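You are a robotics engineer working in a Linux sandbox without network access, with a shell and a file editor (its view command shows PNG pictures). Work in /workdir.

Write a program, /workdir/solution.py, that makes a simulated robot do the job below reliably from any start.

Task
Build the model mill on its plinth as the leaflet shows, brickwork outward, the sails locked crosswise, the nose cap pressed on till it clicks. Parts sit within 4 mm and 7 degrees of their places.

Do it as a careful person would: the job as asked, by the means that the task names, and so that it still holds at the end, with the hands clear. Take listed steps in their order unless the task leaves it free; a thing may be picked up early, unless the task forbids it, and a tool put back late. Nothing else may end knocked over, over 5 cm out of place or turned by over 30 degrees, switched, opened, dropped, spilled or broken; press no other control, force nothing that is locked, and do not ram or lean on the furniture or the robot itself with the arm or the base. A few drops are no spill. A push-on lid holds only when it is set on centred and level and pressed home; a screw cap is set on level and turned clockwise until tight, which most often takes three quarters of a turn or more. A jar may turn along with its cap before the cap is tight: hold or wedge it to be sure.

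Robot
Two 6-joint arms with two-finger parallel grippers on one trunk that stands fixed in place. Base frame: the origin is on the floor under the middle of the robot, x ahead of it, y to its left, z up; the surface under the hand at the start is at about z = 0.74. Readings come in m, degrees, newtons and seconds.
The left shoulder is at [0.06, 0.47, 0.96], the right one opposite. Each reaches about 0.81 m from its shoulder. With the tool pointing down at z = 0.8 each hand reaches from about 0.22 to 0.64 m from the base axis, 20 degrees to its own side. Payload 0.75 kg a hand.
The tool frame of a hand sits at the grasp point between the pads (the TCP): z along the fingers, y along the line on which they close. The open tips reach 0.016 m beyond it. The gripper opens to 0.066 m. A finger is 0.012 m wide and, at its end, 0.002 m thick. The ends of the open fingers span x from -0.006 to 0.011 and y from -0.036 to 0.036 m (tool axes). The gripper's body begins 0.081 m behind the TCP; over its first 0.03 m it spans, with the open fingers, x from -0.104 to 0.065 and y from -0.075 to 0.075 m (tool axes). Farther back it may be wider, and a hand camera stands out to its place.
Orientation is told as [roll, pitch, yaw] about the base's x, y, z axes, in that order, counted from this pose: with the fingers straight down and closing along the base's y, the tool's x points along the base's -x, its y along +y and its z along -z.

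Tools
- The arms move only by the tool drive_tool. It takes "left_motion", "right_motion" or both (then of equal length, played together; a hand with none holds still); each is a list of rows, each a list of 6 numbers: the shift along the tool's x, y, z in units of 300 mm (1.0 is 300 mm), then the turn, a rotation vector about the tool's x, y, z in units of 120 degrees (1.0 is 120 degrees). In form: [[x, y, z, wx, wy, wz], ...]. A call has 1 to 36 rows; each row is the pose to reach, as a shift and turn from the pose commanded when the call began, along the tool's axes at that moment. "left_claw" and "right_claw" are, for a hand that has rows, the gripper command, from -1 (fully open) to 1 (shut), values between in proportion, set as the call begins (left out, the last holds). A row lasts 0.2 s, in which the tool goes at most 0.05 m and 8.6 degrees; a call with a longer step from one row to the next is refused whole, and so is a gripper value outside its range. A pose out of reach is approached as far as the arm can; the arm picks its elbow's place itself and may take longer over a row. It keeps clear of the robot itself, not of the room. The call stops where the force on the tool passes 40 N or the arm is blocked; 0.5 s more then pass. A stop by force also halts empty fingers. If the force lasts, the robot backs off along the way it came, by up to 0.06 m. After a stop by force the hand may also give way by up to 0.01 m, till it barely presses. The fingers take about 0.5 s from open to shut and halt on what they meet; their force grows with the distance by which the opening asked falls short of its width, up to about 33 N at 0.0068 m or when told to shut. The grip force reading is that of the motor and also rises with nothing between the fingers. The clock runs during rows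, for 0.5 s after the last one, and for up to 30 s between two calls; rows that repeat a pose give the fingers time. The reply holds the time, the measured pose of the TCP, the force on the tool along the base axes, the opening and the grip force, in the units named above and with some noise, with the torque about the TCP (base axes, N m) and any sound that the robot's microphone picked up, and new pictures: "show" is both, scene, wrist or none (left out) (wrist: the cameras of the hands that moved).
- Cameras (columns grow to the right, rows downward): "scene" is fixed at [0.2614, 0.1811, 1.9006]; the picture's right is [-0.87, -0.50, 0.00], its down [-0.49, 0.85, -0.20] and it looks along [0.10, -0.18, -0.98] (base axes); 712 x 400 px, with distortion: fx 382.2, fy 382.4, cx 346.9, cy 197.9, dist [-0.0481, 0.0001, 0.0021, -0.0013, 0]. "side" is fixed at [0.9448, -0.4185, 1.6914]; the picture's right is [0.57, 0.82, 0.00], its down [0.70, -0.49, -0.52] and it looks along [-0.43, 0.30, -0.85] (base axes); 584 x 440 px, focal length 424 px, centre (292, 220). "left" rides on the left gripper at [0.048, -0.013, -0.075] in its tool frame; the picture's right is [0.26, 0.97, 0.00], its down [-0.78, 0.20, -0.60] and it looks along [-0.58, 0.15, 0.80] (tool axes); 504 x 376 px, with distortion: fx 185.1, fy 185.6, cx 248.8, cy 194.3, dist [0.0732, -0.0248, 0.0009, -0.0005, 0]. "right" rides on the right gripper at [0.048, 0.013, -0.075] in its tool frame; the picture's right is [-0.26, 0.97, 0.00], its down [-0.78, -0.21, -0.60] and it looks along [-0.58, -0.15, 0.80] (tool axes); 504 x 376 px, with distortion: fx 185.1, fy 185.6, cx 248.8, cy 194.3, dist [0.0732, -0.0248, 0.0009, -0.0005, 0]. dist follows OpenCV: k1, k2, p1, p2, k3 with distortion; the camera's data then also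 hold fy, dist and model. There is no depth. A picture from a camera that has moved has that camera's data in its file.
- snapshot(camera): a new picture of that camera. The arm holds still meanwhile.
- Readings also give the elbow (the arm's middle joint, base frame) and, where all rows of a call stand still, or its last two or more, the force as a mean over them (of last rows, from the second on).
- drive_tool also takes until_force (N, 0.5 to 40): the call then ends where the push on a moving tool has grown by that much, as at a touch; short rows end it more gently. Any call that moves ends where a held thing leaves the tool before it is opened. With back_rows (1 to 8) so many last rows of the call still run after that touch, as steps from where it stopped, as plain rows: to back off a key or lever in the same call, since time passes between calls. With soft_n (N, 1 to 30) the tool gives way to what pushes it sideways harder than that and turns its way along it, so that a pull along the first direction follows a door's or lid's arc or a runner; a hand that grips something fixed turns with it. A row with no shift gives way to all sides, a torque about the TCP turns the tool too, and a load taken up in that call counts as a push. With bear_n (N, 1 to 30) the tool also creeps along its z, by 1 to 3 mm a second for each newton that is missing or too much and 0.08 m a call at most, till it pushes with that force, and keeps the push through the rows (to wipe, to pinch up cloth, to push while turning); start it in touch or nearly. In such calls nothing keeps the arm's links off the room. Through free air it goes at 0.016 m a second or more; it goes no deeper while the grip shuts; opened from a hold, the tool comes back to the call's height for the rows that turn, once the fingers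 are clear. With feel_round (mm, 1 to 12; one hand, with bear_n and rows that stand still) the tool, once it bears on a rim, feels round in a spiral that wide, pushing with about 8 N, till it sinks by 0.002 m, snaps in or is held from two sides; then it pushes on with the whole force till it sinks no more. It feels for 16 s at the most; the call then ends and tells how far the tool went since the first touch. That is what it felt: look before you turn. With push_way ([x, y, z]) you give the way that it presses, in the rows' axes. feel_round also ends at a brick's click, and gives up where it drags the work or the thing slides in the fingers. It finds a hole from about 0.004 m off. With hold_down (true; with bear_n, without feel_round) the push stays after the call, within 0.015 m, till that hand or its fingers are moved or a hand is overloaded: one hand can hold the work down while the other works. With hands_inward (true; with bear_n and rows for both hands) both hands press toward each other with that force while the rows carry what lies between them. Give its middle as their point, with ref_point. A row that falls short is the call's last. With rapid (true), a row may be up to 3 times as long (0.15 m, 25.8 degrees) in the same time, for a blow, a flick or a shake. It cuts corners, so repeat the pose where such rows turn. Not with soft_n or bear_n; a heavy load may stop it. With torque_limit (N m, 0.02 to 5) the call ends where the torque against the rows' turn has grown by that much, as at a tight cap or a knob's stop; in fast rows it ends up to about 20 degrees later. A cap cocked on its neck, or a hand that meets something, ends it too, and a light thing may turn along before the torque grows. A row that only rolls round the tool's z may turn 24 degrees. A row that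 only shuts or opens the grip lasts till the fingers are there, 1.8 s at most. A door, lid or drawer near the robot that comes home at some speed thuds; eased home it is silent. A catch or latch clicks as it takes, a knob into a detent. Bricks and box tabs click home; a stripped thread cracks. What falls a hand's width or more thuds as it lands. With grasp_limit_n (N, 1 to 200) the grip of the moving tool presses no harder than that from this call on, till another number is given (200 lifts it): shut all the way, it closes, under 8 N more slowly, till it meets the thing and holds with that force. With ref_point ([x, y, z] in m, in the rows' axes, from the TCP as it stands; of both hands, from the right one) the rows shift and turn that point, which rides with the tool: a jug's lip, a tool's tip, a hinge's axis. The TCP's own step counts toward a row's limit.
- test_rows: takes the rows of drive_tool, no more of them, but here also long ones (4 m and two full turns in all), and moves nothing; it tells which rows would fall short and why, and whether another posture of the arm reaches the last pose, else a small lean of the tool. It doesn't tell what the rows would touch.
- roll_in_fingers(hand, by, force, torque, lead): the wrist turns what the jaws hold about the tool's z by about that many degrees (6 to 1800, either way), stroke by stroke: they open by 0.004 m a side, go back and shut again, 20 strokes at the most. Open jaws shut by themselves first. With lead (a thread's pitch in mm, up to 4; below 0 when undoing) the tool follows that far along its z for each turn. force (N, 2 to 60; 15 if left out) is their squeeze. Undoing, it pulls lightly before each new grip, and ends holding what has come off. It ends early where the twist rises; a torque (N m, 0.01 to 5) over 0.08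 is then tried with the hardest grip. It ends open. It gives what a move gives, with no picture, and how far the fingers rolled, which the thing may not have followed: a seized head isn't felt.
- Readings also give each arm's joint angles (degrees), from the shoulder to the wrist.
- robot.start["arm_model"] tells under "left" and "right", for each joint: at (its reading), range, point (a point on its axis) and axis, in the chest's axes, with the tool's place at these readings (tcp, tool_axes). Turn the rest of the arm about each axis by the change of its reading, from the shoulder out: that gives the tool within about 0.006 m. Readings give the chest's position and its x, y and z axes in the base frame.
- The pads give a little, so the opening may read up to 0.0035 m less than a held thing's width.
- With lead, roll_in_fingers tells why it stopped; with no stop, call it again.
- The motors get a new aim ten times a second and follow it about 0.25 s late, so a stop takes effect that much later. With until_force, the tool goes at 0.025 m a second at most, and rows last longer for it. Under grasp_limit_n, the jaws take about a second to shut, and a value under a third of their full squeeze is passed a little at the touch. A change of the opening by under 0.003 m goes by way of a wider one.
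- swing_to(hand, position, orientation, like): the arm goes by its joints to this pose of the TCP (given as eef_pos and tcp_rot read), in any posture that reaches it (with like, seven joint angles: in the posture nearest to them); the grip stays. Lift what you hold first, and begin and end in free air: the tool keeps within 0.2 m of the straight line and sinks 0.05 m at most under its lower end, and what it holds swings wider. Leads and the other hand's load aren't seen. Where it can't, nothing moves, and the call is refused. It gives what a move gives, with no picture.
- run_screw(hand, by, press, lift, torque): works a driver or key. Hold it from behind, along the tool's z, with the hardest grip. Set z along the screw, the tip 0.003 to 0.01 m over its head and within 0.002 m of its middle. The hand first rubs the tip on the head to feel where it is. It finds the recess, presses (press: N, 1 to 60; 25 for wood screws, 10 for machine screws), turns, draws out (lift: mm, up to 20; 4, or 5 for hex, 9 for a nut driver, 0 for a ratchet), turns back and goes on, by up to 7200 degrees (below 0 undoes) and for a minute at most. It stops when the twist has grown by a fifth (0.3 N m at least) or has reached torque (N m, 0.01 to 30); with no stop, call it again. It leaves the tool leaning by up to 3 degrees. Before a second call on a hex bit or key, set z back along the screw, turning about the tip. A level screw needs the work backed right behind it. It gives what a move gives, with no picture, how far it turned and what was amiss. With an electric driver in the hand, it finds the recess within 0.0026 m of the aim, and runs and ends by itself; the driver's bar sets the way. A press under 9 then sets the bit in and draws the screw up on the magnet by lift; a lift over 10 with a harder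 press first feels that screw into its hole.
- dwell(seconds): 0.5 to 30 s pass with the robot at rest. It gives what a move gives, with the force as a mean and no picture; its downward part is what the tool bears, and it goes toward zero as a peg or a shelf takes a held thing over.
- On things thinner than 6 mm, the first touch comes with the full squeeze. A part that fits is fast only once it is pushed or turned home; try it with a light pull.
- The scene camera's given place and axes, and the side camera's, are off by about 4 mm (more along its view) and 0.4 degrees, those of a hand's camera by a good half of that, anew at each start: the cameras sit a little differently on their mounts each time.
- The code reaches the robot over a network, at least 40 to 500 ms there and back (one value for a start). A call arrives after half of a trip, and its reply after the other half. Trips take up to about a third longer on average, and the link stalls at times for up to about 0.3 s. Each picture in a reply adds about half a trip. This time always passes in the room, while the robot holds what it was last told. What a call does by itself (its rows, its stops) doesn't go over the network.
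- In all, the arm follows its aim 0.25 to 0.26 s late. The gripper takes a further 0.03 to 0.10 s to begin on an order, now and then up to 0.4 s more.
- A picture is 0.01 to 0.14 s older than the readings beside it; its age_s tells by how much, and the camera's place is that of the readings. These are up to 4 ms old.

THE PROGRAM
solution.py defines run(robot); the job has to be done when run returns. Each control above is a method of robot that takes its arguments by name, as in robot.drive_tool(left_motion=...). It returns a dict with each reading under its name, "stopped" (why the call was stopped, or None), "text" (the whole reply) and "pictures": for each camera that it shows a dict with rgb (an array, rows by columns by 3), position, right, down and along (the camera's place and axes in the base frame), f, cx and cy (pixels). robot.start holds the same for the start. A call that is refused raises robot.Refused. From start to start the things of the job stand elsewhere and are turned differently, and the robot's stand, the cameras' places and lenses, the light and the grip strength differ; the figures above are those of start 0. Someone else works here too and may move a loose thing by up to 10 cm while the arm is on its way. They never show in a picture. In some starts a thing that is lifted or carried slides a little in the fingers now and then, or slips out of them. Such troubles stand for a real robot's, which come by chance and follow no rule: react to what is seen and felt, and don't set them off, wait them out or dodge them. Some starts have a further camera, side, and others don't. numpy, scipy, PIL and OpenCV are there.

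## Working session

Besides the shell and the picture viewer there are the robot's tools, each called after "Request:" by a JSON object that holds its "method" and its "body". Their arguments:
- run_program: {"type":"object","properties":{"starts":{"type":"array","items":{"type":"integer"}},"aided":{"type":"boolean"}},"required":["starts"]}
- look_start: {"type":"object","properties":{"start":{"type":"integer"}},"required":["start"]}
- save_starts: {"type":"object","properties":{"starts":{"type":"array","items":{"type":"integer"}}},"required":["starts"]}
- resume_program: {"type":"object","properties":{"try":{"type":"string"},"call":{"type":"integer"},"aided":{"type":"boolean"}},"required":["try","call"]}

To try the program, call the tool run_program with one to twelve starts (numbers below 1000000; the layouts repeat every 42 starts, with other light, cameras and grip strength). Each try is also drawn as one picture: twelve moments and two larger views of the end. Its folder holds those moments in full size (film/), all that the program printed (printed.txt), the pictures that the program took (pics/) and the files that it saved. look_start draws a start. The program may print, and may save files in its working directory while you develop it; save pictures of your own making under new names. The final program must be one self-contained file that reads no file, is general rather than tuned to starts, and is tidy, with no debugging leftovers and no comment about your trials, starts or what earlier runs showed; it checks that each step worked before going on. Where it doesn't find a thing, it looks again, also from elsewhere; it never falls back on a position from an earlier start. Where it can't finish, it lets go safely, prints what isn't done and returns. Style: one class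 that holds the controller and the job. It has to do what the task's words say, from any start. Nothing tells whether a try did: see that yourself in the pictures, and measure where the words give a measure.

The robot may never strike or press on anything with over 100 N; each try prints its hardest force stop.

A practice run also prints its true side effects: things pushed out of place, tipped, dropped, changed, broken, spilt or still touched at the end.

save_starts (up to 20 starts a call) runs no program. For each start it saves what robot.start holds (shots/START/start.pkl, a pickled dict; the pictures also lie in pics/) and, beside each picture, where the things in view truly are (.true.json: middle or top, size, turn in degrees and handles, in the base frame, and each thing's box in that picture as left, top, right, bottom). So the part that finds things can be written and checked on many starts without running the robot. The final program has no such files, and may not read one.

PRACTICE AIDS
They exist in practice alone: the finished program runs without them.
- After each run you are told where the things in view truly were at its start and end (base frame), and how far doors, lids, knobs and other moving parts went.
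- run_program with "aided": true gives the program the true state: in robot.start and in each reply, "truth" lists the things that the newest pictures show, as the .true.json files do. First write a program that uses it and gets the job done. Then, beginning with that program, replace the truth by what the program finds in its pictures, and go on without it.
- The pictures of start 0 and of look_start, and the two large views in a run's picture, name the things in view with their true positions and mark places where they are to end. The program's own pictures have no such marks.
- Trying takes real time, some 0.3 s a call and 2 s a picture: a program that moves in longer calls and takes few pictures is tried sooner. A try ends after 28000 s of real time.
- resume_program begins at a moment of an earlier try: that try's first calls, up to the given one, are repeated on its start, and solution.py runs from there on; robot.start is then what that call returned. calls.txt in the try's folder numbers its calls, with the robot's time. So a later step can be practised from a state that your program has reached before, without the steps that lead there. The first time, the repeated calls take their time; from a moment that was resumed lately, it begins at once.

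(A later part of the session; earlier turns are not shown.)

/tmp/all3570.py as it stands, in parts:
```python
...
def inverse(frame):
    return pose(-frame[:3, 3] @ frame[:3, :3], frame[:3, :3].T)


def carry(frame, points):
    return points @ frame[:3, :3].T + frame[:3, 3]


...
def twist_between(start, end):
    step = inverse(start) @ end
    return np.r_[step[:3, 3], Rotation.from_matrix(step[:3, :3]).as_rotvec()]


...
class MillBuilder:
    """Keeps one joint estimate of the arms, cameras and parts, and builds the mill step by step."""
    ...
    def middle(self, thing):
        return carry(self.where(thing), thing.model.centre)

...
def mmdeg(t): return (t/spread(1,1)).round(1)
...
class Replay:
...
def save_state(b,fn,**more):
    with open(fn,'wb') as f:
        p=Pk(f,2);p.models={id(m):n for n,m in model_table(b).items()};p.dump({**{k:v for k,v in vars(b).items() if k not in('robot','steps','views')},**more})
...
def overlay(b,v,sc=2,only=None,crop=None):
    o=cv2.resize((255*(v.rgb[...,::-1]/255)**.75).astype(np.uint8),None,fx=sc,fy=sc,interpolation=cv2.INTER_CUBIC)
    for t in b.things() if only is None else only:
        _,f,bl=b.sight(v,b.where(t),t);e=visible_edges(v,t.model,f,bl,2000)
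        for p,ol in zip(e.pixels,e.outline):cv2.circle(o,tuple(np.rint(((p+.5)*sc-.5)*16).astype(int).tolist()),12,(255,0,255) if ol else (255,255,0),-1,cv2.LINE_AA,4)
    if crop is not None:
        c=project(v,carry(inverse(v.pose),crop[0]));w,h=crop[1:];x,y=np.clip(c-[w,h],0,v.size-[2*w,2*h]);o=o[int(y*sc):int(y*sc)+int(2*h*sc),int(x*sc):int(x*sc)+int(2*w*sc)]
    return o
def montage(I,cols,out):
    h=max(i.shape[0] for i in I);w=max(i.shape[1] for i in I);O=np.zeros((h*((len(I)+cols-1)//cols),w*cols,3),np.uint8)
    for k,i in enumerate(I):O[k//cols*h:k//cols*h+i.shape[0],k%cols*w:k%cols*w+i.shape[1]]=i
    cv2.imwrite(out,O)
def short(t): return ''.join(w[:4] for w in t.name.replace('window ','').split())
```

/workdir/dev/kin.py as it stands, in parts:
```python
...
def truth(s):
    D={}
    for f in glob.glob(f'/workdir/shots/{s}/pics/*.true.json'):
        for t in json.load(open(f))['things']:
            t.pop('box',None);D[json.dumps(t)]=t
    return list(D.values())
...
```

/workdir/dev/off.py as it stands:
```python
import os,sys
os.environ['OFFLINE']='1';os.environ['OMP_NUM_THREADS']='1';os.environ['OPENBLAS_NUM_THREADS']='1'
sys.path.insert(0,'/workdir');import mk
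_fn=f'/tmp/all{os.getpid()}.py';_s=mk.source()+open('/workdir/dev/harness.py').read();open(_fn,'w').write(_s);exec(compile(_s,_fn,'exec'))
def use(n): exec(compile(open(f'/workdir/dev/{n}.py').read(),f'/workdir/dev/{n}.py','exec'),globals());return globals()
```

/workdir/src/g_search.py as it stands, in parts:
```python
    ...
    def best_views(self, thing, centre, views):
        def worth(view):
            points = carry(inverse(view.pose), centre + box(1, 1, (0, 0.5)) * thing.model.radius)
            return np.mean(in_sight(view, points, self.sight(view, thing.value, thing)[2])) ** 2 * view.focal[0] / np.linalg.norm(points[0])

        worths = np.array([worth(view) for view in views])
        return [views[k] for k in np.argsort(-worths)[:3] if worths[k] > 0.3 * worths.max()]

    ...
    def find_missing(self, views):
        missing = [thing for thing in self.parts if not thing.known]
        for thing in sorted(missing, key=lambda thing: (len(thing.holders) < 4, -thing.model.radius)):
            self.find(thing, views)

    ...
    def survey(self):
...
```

Request:
{"method": "run_program", "body": {"starts": [0,2,3,7,10,12,31,36]}}

```text
start 0: the program ran to its end; ended at 69 s after 52 calls; force stops 0; side effects: none; picture: runs/015_start0/film.png
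truly, at the start (base frame, m): door wall middle [0.42, 0.265, 0.782], turned -30.0 degrees; window wall middle [0.42, 0.165, 0.782], turned -30.0 degrees; window wall middle [0.42, 0.215, 0.782], turned -30.0 degrees; window wall middle [0.42, 0.315, 0.782], turned -30.0 degrees; doorstep block middle [0.329, 0.284, 0.756], turned -169.0 degrees; gallery deck middle [0.56, 0.35, 0.768], turned 28.0 degrees; gallery railing middle [0.43, -0.255, 0.768], turned 0.0 degrees; gallery railing middle [0.43, -0.3, 0.768], turned 0.0 degrees; gallery railing middle [0.43, -0.345, 0.768], turned 0.0 degrees; gallery railing middle [0.43, -0.39, 0.768], turned 0.0 degrees; wide storey middle [0.63, 0.169, 0.778], turned 89.0 degrees; medium storey middle [0.403, -0.157, 0.778], turned 16.0 degrees; narrow storey middle [0.512, 0.171, 0.778], turned 10.0 degrees; mill head middle [0.559, -0.15, 0.767], turned -90.0 degrees; mill roof middle [0.66, 0.06, 0.771], turned 0.0 degrees; mill fantail middle [0.66, -0.045, 0.775], turned -90.0 degrees
truly, at the end (base frame, m): door wall middle [0.42, 0.265, 0.782], turned -30.0 degrees; window wall middle [0.42, 0.165, 0.782], turned -30.0 degrees; window wall middle [0.42, 0.215, 0.782], turned -30.0 degrees; window wall middle [0.42, 0.315, 0.782], turned -30.0 degrees; doorstep block middle [0.329, 0.284, 0.756], turned -169.0 degrees; gallery deck middle [0.56, 0.35, 0.768], turned 28.0 degrees; gallery railing middle [0.43, -0.255, 0.768], turned 0.0 degrees; gallery railing middle [0.43, -0.3, 0.768], turned 0.0 degrees; gallery railing middle [0.43, -0.345, 0.768], turned 0.0 degrees; gallery railing middle [0.43, -0.39, 0.768], turned 0.0 degrees; wide storey middle [0.63, 0.169, 0.778], turned 89.0 degrees; medium storey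 middle [0.403, -0.157, 0.778], turned 16.0 degrees; narrow storey middle [0.512, 0.171, 0.778], turned 10.0 degrees; mill head middle [0.559, -0.15, 0.767], turned -90.0 degrees; mill roof middle [0.66, 0.06, 0.771], turned 0.0 degrees; mill fantail middle [0.66, -0.045, 0.775], turned -90.0 degrees

start 2: the program ran to its end; ended at 83 s after 53 calls; force stops 0; side effects: none; picture: runs/015_start2/film.png
truly, at the start (base frame, m): door wall middle [0.42, 0.265, 0.782], turned -30.0 degrees; window wall middle [0.42, 0.165, 0.782], turned -30.0 degrees; window wall middle [0.42, 0.215, 0.782], turned -30.0 degrees; window wall middle [0.42, 0.315, 0.782], turned -30.0 degrees; doorstep block middle [0.475, 0.406, 0.763], turned -58.0 degrees; gallery deck middle [0.665, 0.343, 0.768], turned -165.0 degrees; gallery railing middle [0.43, -0.255, 0.768], turned 0.0 degrees; gallery railing middle [0.43, -0.3, 0.768], turned 0.0 degrees; gallery railing middle [0.43, -0.345, 0.768], turned 0.0 degrees; gallery railing middle [0.43, -0.39, 0.768], turned 0.0 degrees; wide storey middle [0.577, 0.119, 0.778], turned -176.0 degrees; medium storey middle [0.403, -0.452, 0.773], turned 55.0 degrees; narrow storey middle [0.491, 0.336, 0.778], turned -95.0 degrees; mill head middle [0.559, -0.15, 0.767], turned -90.0 degrees; mill roof middle [0.397, 0.1, 0.77], turned 85.0 degrees; mill fantail middle [0.66, -0.045, 0.775], turned -90.0 degrees
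truly, at the end (base frame, m): door wall middle [0.42, 0.265, 0.782], turned -30.0 degrees; window wall middle [0.42, 0.165, 0.782], turned -30.0 degrees; window wall middle [0.42, 0.215, 0.782], turned -30.0 degrees; window wall middle [0.42, 0.315, 0.782], turned -30.0 degrees; doorstep block middle [0.475, 0.406, 0.763], turned -58.0 degrees; gallery deck middle [0.665, 0.343, 0.768], turned -165.0 degrees; gallery railing middle [0.43, -0.255, 0.768], turned 0.0 degrees; gallery railing middle [0.43, -0.3, 0.768], turned 0.0 degrees; gallery railing middle [0.43, -0.345, 0.768], turned 0.0 degrees; gallery railing middle [0.43, -0.39, 0.768], turned 0.0 degrees; wide storey middle [0.577, 0.119, 0.778], turned -176.0 degrees; medium storey middle [0.403, -0.452, 0.773], turned 55.0 degrees; narrow storey middle [0.491, 0.336, 0.778], turned -95.0 degrees; mill head middle [0.559, -0.15, 0.767], turned -90.0 degrees; mill roof middle [0.397, 0.1, 0.77], turned 85.0 degrees; mill fantail middle [0.66, -0.045, 0.775], turned -90.0 degrees

start 3: the program ran to its end; ended at 93 s after 52 calls; force stops 0; side effects: none; picture: runs/015_start3/film.png
truly, at the start (base frame, m): door wall middle [0.37, 0.315, 0.782], turned -30.0 degrees; window wall middle [0.37, 0.215, 0.782], turned -30.0 degrees; window wall middle [0.37, 0.265, 0.782], turned -30.0 degrees; window wall middle [0.37, 0.365, 0.782], turned -30.0 degrees; doorstep block middle [0.445, 0.328, 0.763], turned 10.0 degrees; gallery deck middle [0.396, 0.524, 0.758], turned 8.0 degrees; gallery railing middle [0.38, -0.205, 0.768], turned 0.0 degrees; gallery railing middle [0.38, -0.25, 0.768], turned 0.0 degrees; gallery railing middle [0.38, -0.295, 0.768], turned 0.0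 degrees; gallery railing middle [0.38, -0.34, 0.768], turned 0.0 degrees; wide storey middle [0.669, 0.323, 0.774], turned -72.0 degrees; medium storey middle [0.35, -0.096, 0.778], turned 61.0 degrees; narrow storey middle [0.472, 0.237, 0.778], turned -70.0 degrees; mill head middle [0.509, -0.1, 0.767], turned -90.0 degrees; mill roof middle [0.347, 0.067, 0.77], turned 19.0 degrees; mill fantail middle [0.61, 0.005, 0.775], turned -90.0 degrees
truly, at the end (base frame, m): door wall middle [0.37, 0.315, 0.782], turned -30.0 degrees; window wall middle [0.37, 0.215, 0.782], turned -30.0 degrees; window wall middle [0.37, 0.265, 0.782], turned -30.0 degrees; window wall middle [0.37, 0.365, 0.782], turned -30.0 degrees; doorstep block middle [0.445, 0.328, 0.763], turned 10.0 degrees; gallery deck middle [0.396, 0.524, 0.758], turned 8.0 degrees; gallery railing middle [0.38, -0.205, 0.768], turned 0.0 degrees; gallery railing middle [0.38, -0.25, 0.768], turned 0.0 degrees; gallery railing middle [0.38, -0.295, 0.768], turned 0.0 degrees; gallery railing middle [0.38, -0.34, 0.768], turned 0.0 degrees; wide storey middle [0.669, 0.323, 0.774], turned -72.0 degrees; medium storey middle [0.35, -0.096, 0.778], turned 61.0 degrees; narrow storey middle [0.472, 0.237, 0.778], turned -70.0 degrees; mill head middle [0.509, -0.1, 0.767], turned -90.0 degrees; mill roof middle [0.347, 0.067, 0.77], turned 19.0 degrees; mill fantail middle [0.61, 0.005, 0.775], turned -90.0 degrees

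start 7: the program ran to its end; ended at 72 s after 53 calls; force stops 0; side effects: none; picture: runs/015_start7/film.png
truly, at the start (base frame, m): door wall middle [0.42, 0.265, 0.782], turned -30.0 degrees; window wall middle [0.42, 0.165, 0.782], turned -30.0 degrees; window wall middle [0.42, 0.215, 0.782], turned -30.0 degrees; window wall middle [0.42, 0.315, 0.782], turned -30.0 degrees; doorstep block middle [0.4, 0.446, 0.754], turned 15.0 degrees; gallery deck middle [0.675, 0.331, 0.768], turned 142.0 degrees; gallery railing middle [0.43, -0.255, 0.768], turned 0.0 degrees; gallery railing middle [0.43, -0.3, 0.768], turned 0.0 degrees; gallery railing middle [0.43, -0.345, 0.768], turned 0.0 degrees; gallery railing middle [0.43, -0.39, 0.768], turned 0.0 degrees; wide storey middle [0.624, 0.188, 0.778], turned 159.0 degrees; medium storey middle [0.356, -0.211, 0.778], turned -171.0 degrees; narrow storey middle [0.494, 0.24, 0.778], turned -103.0 degrees; mill head middle [0.559, -0.15, 0.767], turned -90.0 degrees; mill roof middle [0.518, 0.139, 0.77], turned 81.0 degrees; mill fantail middle [0.66, -0.045, 0.775], turned -90.0 degrees
truly, at the end (base frame, m): door wall middle [0.42, 0.265, 0.782], turned -30.0 degrees; window wall middle [0.42, 0.165, 0.782], turned -30.0 degrees; window wall middle [0.42, 0.215, 0.782], turned -30.0 degrees; window wall middle [0.42, 0.315, 0.782], turned -30.0 degrees; doorstep block middle [0.4, 0.446, 0.754], turned 15.0 degrees; gallery deck middle [0.675, 0.331, 0.768], turned 142.0 degrees; gallery railing middle [0.43, -0.255, 0.768], turned 0.0 degrees; gallery railing middle [0.43, -0.3, 0.768], turned 0.0 degrees; gallery railing middle [0.43, -0.345, 0.768], turned 0.0 degrees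; gallery railing middle [0.43, -0.39, 0.768], turned 0.0 degrees; wide storey middle [0.624, 0.188, 0.778], turned 159.0 degrees; medium storey middle [0.356, -0.211, 0.778], turned -171.0 degrees; narrow storey middle [0.494, 0.24, 0.778], turned -103.0 degrees; mill head middle [0.559, -0.15, 0.767], turned -90.0 degrees; mill roof middle [0.518, 0.139, 0.77], turned 81.0 degrees; mill fantail middle [0.66, -0.045, 0.775], turned -90.0 degrees

start 10: the program ran to its end; ended at 78 s after 53 calls; force stops 0; side effects: none; picture: runs/015_start10/film.png
truly, at the start (base frame, m): door wall middle [0.42, 0.265, 0.782], turned -30.0 degrees; window wall middle [0.42, 0.165, 0.782], turned -30.0 degrees; window wall middle [0.42, 0.215, 0.782], turned -30.0 degrees; window wall middle [0.42, 0.315, 0.782], turned -30.0 degrees; doorstep block middle [0.334, 0.426, 0.751], turned 97.0 degrees; gallery deck middle [0.588, 0.318, 0.768], turned -147.0 degrees; gallery railing middle [0.43, -0.255, 0.768], turned 0.0 degrees; gallery railing middle [0.43, -0.3, 0.768], turned 0.0 degrees; gallery railing middle [0.43, -0.345, 0.768], turned 0.0 degrees; gallery railing middle [0.43, -0.39, 0.768], turned 0.0 degrees; wide storey middle [0.383, -0.017, 0.778], turned -135.0 degrees; medium storey middle [0.357, -0.153, 0.778], turned 162.0 degrees; narrow storey middle [0.54, 0.16, 0.778], turned -90.0 degrees; mill head middle [0.559, -0.15, 0.767], turned -90.0 degrees; mill roof middle [0.655, 0.02, 0.771], turned -25.0 degrees; mill fantail middle [0.66, -0.045, 0.775], turned -90.0 degrees
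truly, at the end (base frame, m): door wall middle [0.42, 0.265, 0.782], turned -30.0 degrees; window wall middle [0.42, 0.165, 0.782], turned -30.0 degrees; window wall middle [0.42, 0.215, 0.782], turned -30.0 degrees; window wall middle [0.42, 0.315, 0.782], turned -30.0 degrees; doorstep block middle [0.334, 0.426, 0.751], turned 97.0 degrees; gallery deck middle [0.588, 0.318, 0.768], turned -147.0 degrees; gallery railing middle [0.43, -0.255, 0.768], turned 0.0 degrees; gallery railing middle [0.43, -0.3, 0.768], turned 0.0 degrees; gallery railing middle [0.43, -0.345, 0.768], turned 0.0 degrees; gallery railing middle [0.43, -0.39, 0.768], turned 0.0 degrees; wide storey middle [0.383, -0.017, 0.778], turned -135.0 degrees; medium storey middle [0.357, -0.153, 0.778], turned 162.0 degrees; narrow storey middle [0.54, 0.16, 0.778], turned -90.0 degrees; mill head middle [0.559, -0.15, 0.767], turned -90.0 degrees; mill roof middle [0.655, 0.02, 0.771], turned -25.0 degrees; mill fantail middle [0.66, -0.045, 0.775], turned -90.0 degrees

start 12: the program ran to its end; ended at 70 s after 52 calls; force stops 0; side effects: none; picture: runs/015_start12/film.png
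truly, at the start (base frame, m): door wall middle [0.42, 0.265, 0.782], turned -30.0 degrees; window wall middle [0.42, 0.165, 0.782], turned -30.0 degrees; window wall middle [0.42, 0.215, 0.782], turned -30.0 degrees; window wall middle [0.42, 0.315, 0.782], turned -30.0 degrees; doorstep block middle [0.443, 0.445, 0.754], turned -126.0 degrees; gallery deck middle [0.682, 0.317, 0.768], turned 124.0 degrees; gallery railing middle [0.43, -0.255, 0.768], turned 0.0 degrees; gallery railing middle [0.43, -0.3, 0.768], turned 0.0 degrees; gallery railing middle [0.43, -0.345, 0.768], turned 0.0 degrees; gallery railing middle [0.43, -0.39, 0.768], turned 0.0 degrees; wide storey middle [0.566, 0.132, 0.778], turned 139.0 degrees; medium storey middle [0.431, -0.189, 0.778], turned 25.0 degrees; narrow storey middle [0.389, 0.102, 0.778], turned 110.0 degrees; mill head middle [0.559, -0.15, 0.767], turned -90.0 degrees; mill roof middle [0.382, -0.034, 0.77], turned 177.0 degrees; mill fantail middle [0.66, -0.045, 0.775], turned -90.0 degrees
truly, at the end (base frame, m): door wall middle [0.42, 0.265, 0.782], turned -30.0 degrees; window wall middle [0.42, 0.165, 0.782], turned -30.0 degrees; window wall middle [0.42, 0.215, 0.782], turned -30.0 degrees; window wall middle [0.42, 0.315, 0.782], turned -30.0 degrees; doorstep block middle [0.443, 0.445, 0.754], turned -126.0 degrees; gallery deck middle [0.682, 0.317, 0.768], turned 124.0 degrees; gallery railing middle [0.43, -0.255, 0.768], turned 0.0 degrees; gallery railing middle [0.43, -0.3, 0.768], turned 0.0 degrees; gallery railing middle [0.43, -0.345, 0.768], turned 0.0 degrees; gallery railing middle [0.43, -0.39, 0.768], turned 0.0 degrees; wide storey middle [0.566, 0.132, 0.778], turned 139.0 degrees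; medium storey middle [0.431, -0.189, 0.778], turned 25.0 degrees; narrow storey middle [0.389, 0.102, 0.778], turned 110.0 degrees; mill head middle [0.559, -0.15, 0.767], turned -90.0 degrees; mill roof middle [0.382, -0.034, 0.77], turned 177.0 degrees; mill fantail middle [0.66, -0.045, 0.775], turned -90.0 degrees

start 31: the program ran to its end; ended at 74 s after 53 calls; force stops 0; side effects: none; picture: runs/015_start31/film.png
truly, at the start (base frame, m): door wall middle [0.37, 0.265, 0.782], turned -30.0 degrees; window wall middle [0.37, 0.165, 0.782], turned -30.0 degrees; window wall middle [0.37, 0.215, 0.782], turned -30.0 degrees; window wall middle [0.37, 0.315, 0.782], turned -30.0 degrees; doorstep block middle [0.276, 0.163, 0.751], turned 129.0 degrees; gallery deck middle [0.592, 0.355, 0.768], turned -133.0 degrees; gallery railing middle [0.38, -0.255, 0.768], turned 0.0 degrees; gallery railing middle [0.38, -0.3, 0.768], turned 0.0 degrees; gallery railing middle [0.38, -0.345, 0.768], turned 0.0 degrees; gallery railing middle [0.38, -0.39, 0.768], turned 0.0 degrees; wide storey middle [0.613, 0.19, 0.778], turned 166.0 degrees; medium storey middle [0.329, -0.176, 0.778], turned 93.0 degrees; narrow storey middle [0.488, 0.131, 0.778], turned -116.0 degrees; mill head middle [0.509, -0.15, 0.767], turned -90.0 degrees; mill roof middle [0.61, 0.06, 0.771], turned 0.0 degrees; mill fantail middle [0.61, -0.045, 0.775], turned -90.0 degrees
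truly, at the end (base frame, m): door wall middle [0.37, 0.265, 0.782], turned -30.0 degrees; window wall middle [0.37, 0.165, 0.782], turned -30.0 degrees; window wall middle [0.37, 0.215, 0.782], turned -30.0 degrees; window wall middle [0.37, 0.315, 0.782], turned -30.0 degrees; doorstep block middle [0.276, 0.163, 0.751], turned 129.0 degrees; gallery deck middle [0.592, 0.355, 0.768], turned -133.0 degrees; gallery railing middle [0.38, -0.255, 0.768], turned 0.0 degrees; gallery railing middle [0.38, -0.3, 0.768], turned 0.0 degrees; gallery railing middle [0.38, -0.345, 0.768], turned 0.0 degrees; gallery railing middle [0.38, -0.39, 0.768], turned 0.0 degrees; wide storey middle [0.613, 0.19, 0.778], turned 166.0 degrees; medium storey middle [0.329, -0.176, 0.778], turned 93.0 degrees; narrow storey middle [0.488, 0.131, 0.778], turned -116.0 degrees; mill head middle [0.509, -0.15, 0.767], turned -90.0 degrees; mill roof middle [0.61, 0.06, 0.771], turned 0.0 degrees; mill fantail middle [0.61, -0.045, 0.775], turned -90.0 degrees

start 36: the program ran to its end; ended at 84 s after 52 calls; force stops 0; side effects: none; picture: runs/015_start36/film.png
truly, at the start (base frame, m): door wall middle [0.37, 0.315, 0.782], turned -30.0 degrees; window wall middle [0.37, 0.215, 0.782], turned -30.0 degrees; window wall middle [0.37, 0.265, 0.782], turned -30.0 degrees; window wall middle [0.37, 0.365, 0.782], turned -30.0 degrees; doorstep block middle [0.288, 0.443, 0.754], turned -60.0 degrees; gallery deck middle [0.452, 0.504, 0.763], turned 109.0 degrees; gallery railing middle [0.38, -0.205, 0.768], turned 0.0 degrees; gallery railing middle [0.38, -0.25, 0.768], turned 0.0 degrees; gallery railing middle [0.38, -0.295, 0.768], turned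 0.0 degrees; gallery railing middle [0.38, -0.34, 0.768], turned 0.0 degrees; wide storey middle [0.59, 0.21, 0.778], turned -90.0 degrees; medium storey middle [0.36, -0.077, 0.778], turned -141.0 degrees; narrow storey middle [0.489, 0.17, 0.778], turned 69.0 degrees; mill head middle [0.509, -0.1, 0.767], turned -90.0 degrees; mill roof middle [0.613, 0.061, 0.77], turned 67.0 degrees; mill fantail middle [0.61, 0.005, 0.775], turned -90.0 degrees
truly, at the end (base frame, m): door wall middle [0.37, 0.315, 0.782], turned -30.0 degrees; window wall middle [0.37, 0.215, 0.782], turned -30.0 degrees; window wall middle [0.37, 0.265, 0.782], turned -30.0 degrees; window wall middle [0.37, 0.365, 0.782], turned -30.0 degrees; doorstep block middle [0.288, 0.443, 0.754], turned -60.0 degrees; gallery deck middle [0.452, 0.504, 0.763], turned 109.0 degrees; gallery railing middle [0.38, -0.205, 0.768], turned 0.0 degrees; gallery railing middle [0.38, -0.25, 0.768], turned 0.0 degrees; gallery railing middle [0.38, -0.295, 0.768], turned 0.0 degrees; gallery railing middle [0.38, -0.34, 0.768], turned 0.0 degrees; wide storey middle [0.59, 0.21, 0.778], turned -90.0 degrees; medium storey middle [0.36, -0.077, 0.778], turned -141.0 degrees; narrow storey middle [0.489, 0.17, 0.778], turned 69.0 degrees; mill head middle [0.509, -0.1, 0.767], turned -90.0 degrees; mill roof middle [0.613, 0.061, 0.77], turned 67.0 degrees; mill fantail middle [0.61, 0.005, 0.775], turned -90.0 degrees
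```

```bash
cd /workdir && cat > tmp/s1.py <<'E'
import sys;sys.path.insert(0,'/workdir/dev')
import off
from off import *
import kin,glob
Dev=use('exp_survey')['Dev'];off.log=lambda *a:0
NM={'doorstep':'doorstep block','deck':'gallery deck','head':'mill head','roof':'mill roof','fantail':'mill fantail'}
I=[]
for d in sys.argv[2:]:
    b=Dev(Replay(d));b.survey();s=int(d.split('start')[1])
    t=time.time();MillBuilder.find_missing(b,b.views);t=time.time()-t
    T=kin.truth(s);o=[x for x in T if x['name']=='door wall'][0]['centre']-np.array([-.105,.27,.031]);out=[]
    for p in b.parts:
        n=NM.get(p.name,'window wall' if 'window' in p.name else 'gallery railing' if 'railing' in p.name else p.name)
        e=[np.linalg.norm(carry(inverse(b.mat.value),b.middle(p))+o-x['centre'])*1e3 for x in T if x['name']==n]
        if not e or min(e)>2 or p.score<.58 or p.name=='doorstep':out.append(f'{short(p)}:{p.score:.2f}'+(f'/e{min(e):.0f}' if e else '')+f'/t{np.degrees(np.arccos(p.value[2,2])):.0f}')
    print(s,f'{t:.0f}s',mmdeg(twist_between(b.mat.value,b.leaflet.value)).round(),*out);save_state(b,f'/workdir/tmp/sv{s}.pkl')
    for p in b.parts:
        if p.name in('doorstep','ring','nose cap','dark sail'):
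            v=b.best_views(p,b.middle(p),b.views)[:1] if p.known else []
            I.append(overlay(b,v[0],*( (1.2,[p],(b.middle(p),75,75)) if 'sail' in p.name else (3.6,[p],(b.middle(p),25,25)))) if v else np.zeros((9,9,3),np.uint8))
montage(I,8,f'/workdir/tmp/{sys.argv[1]}.png')
E
python3 tmp/s1.py a runs/015_start{0,2,3,7} > tmp/o1 2>&1 & python3 tmp/s1.py b runs/015_start{10,12,31,36} > tmp/o2 2>&1; wait; cat tmp/o1 tmp/o2; python3 -c "
import cv2,numpy as np;cv2.imwrite('tmp/a.png',np.vstack([cv2.imread(f'tmp/{k}.png') for k in 'ab']))"
```

```text
0 13s [220.  -2.  -5.  -0.   0.  -1.] door:0.62/e1/t88 ring:0.85/t1 darksail:0.86/t1 lighsail:0.80/t1 nosecap:0.85/t1
2 26s [234.  41.  -4.  -0.   0.  -1.] righwall:0.54/e1/t0 leftwall:0.40/e895/t0 door:0.32/e997/t0 deck:0.68/e3/t0 backrail:0.57/e1/t1 righrail:0.55/e1/t2 fronrail:0.70/e248/t175 medistor:0.62/e10/t13 head:0.79/e2/t1 ring:0.54/t2 darksail:0.77/t3 lighsail:0.75/t1 nosecap:0.85/t0
3 14s [235.  11.  -6.  -0.   0.  -9.] door:0.84/e1/t1 ring:0.80/t0 darksail:0.87/t1 lighsail:0.87/t0 nosecap:0.88/t1
7 18s [210.  14.  -6.   0.   0.   0.] leftwall:0.39/e887/t0 door:0.64/e1/t88 widestor:0.50/e1/t1 narrstor:0.72/e2/t1 ring:0.71/t2 darksail:0.87/t3 lighsail:0.85/t0 nosecap:0.72/t2
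10 16s [235. -55.  -4.  -0.   0.   7.] righwall:0.66/e2/t0 doorwall:0.67/e4/t1 leftwall:0.68/e2/t0 door:0.55/e6/t48 deck:0.67/e2/t1 narrstor:0.61/e3/t1 ring:0.70/t2 darksail:0.76/t1 lighsail:0.83/t0 nosecap:0.64/t154
12 14s [191.   2.  -4.  -0.   0.  -1.] door:0.69/e1/t59 ring:0.73/t1 darksail:0.78/t3 lighsail:0.79/t0 nosecap:0.80/t2
31 17s [ 217. -110.   -4.   -0.   -0.    7.] righwall:0.68/e3/t0 doorwall:0.78/e4/t2 door:0.52/e4/t5 deck:0.61/e6/t3 widestor:0.73/e5/t2 roof:0.80/e2/t1 ring:0.79/t1 darksail:0.81/t1 lighsail:0.79/t1 nosecap:0.87/t2
36 20s [233.  44.  -6.  -0.   0.  -5.] leftwall:0.50/e363/t3 door:0.68/e437/t81 ring:0.82/t1 darksail:0.88/t0 lighsail:0.90/t1 nosecap:0.84/t1
```

View /workdir/tmp/a.png

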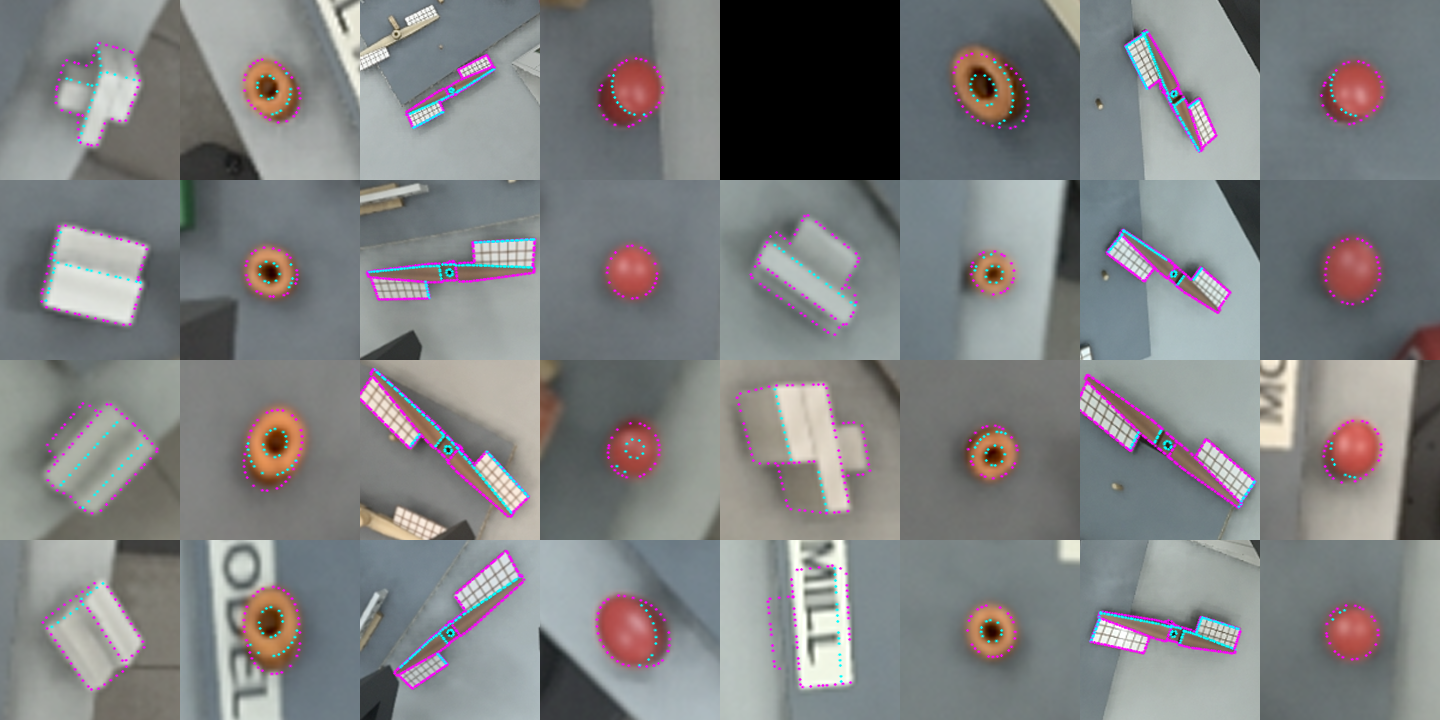

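```bash
cd /workdir && for s in 2 10 31; do grep -E "left" runs/015_start$s/log.txt | sed 's/look left//' | tr '\n' ' '; echo; done; cat > tmp/s2.py <<'E'
import sys;sys.path.insert(0,'/workdir/dev')
import off
from off import *
Dev=use('exp_survey')['Dev'];off.log=lambda *a:0
I=[]
for d in sys.argv[1:]:
    b=Dev(Replay(d));b.survey();V=[v for v in b.views if v.camera.name=='left']
    I+=[overlay(b,v,1) for v in (V[0],V[3],V[6])]
montage(I,3,'/workdir/tmp/b.png')
E
python3 tmp/s2.py runs/015_start{2,31}
```

```text
  [15]  mat:0.74 plin:0.86   [17]  mat:0.83 plin:0.78   [19]  mat:0.46   [21]  mat:0.43   [23]  mat:0.67   [25]  mat:0.57   [27]  mat:0.75   [29]  mat:0.57   [31]  mat:0.74 plin:0.77 left [-0.41 -0.02 -0.02  1.52 -0.2  -0.89] [12.1 10.9  1.9  0.2 -0.2 -0.3] [ 3.6  0.6 -1.9 -0.4 -0.3 -0.1] 
  [15]  mat:0.76 plin:0.80   [17]  mat:0.80 plin:0.74   [19]  mat:0.72   [21]  mat:0.57   [23]  mat:0.54   [25]  mat:0.48   [27]  mat:0.54   [29]  mat:0.36   [31]  mat:0.49 plin:0.69 left [ 0.6  -0.03 -0.47 -0.44 -1.06  4.17] [-7.8 -3.3 -6.7 -0.3 -0.6  0.4] [ 3.   2.4  1.3 -0.4 -0.3 -0. ] 
  [15]  mat:0.53 plin:0.71   [17]  mat:0.66 plin:0.89   [19]  mat:0.39   [21]  mat:0.45   [23]  mat:0.64   [25]  mat:0.51   [27]  mat:0.71   [29]  mat:0.41   [31]  mat:0.61 plin:0.78 left [ 0.3  -0.79 -0.34 -2.33 -0.57  0.67] [ 0.7 14.8 -4.6  0.1  0.1  0.2] [-0.1  0.6  0.1 -0.4  0.1  0. ] 
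```

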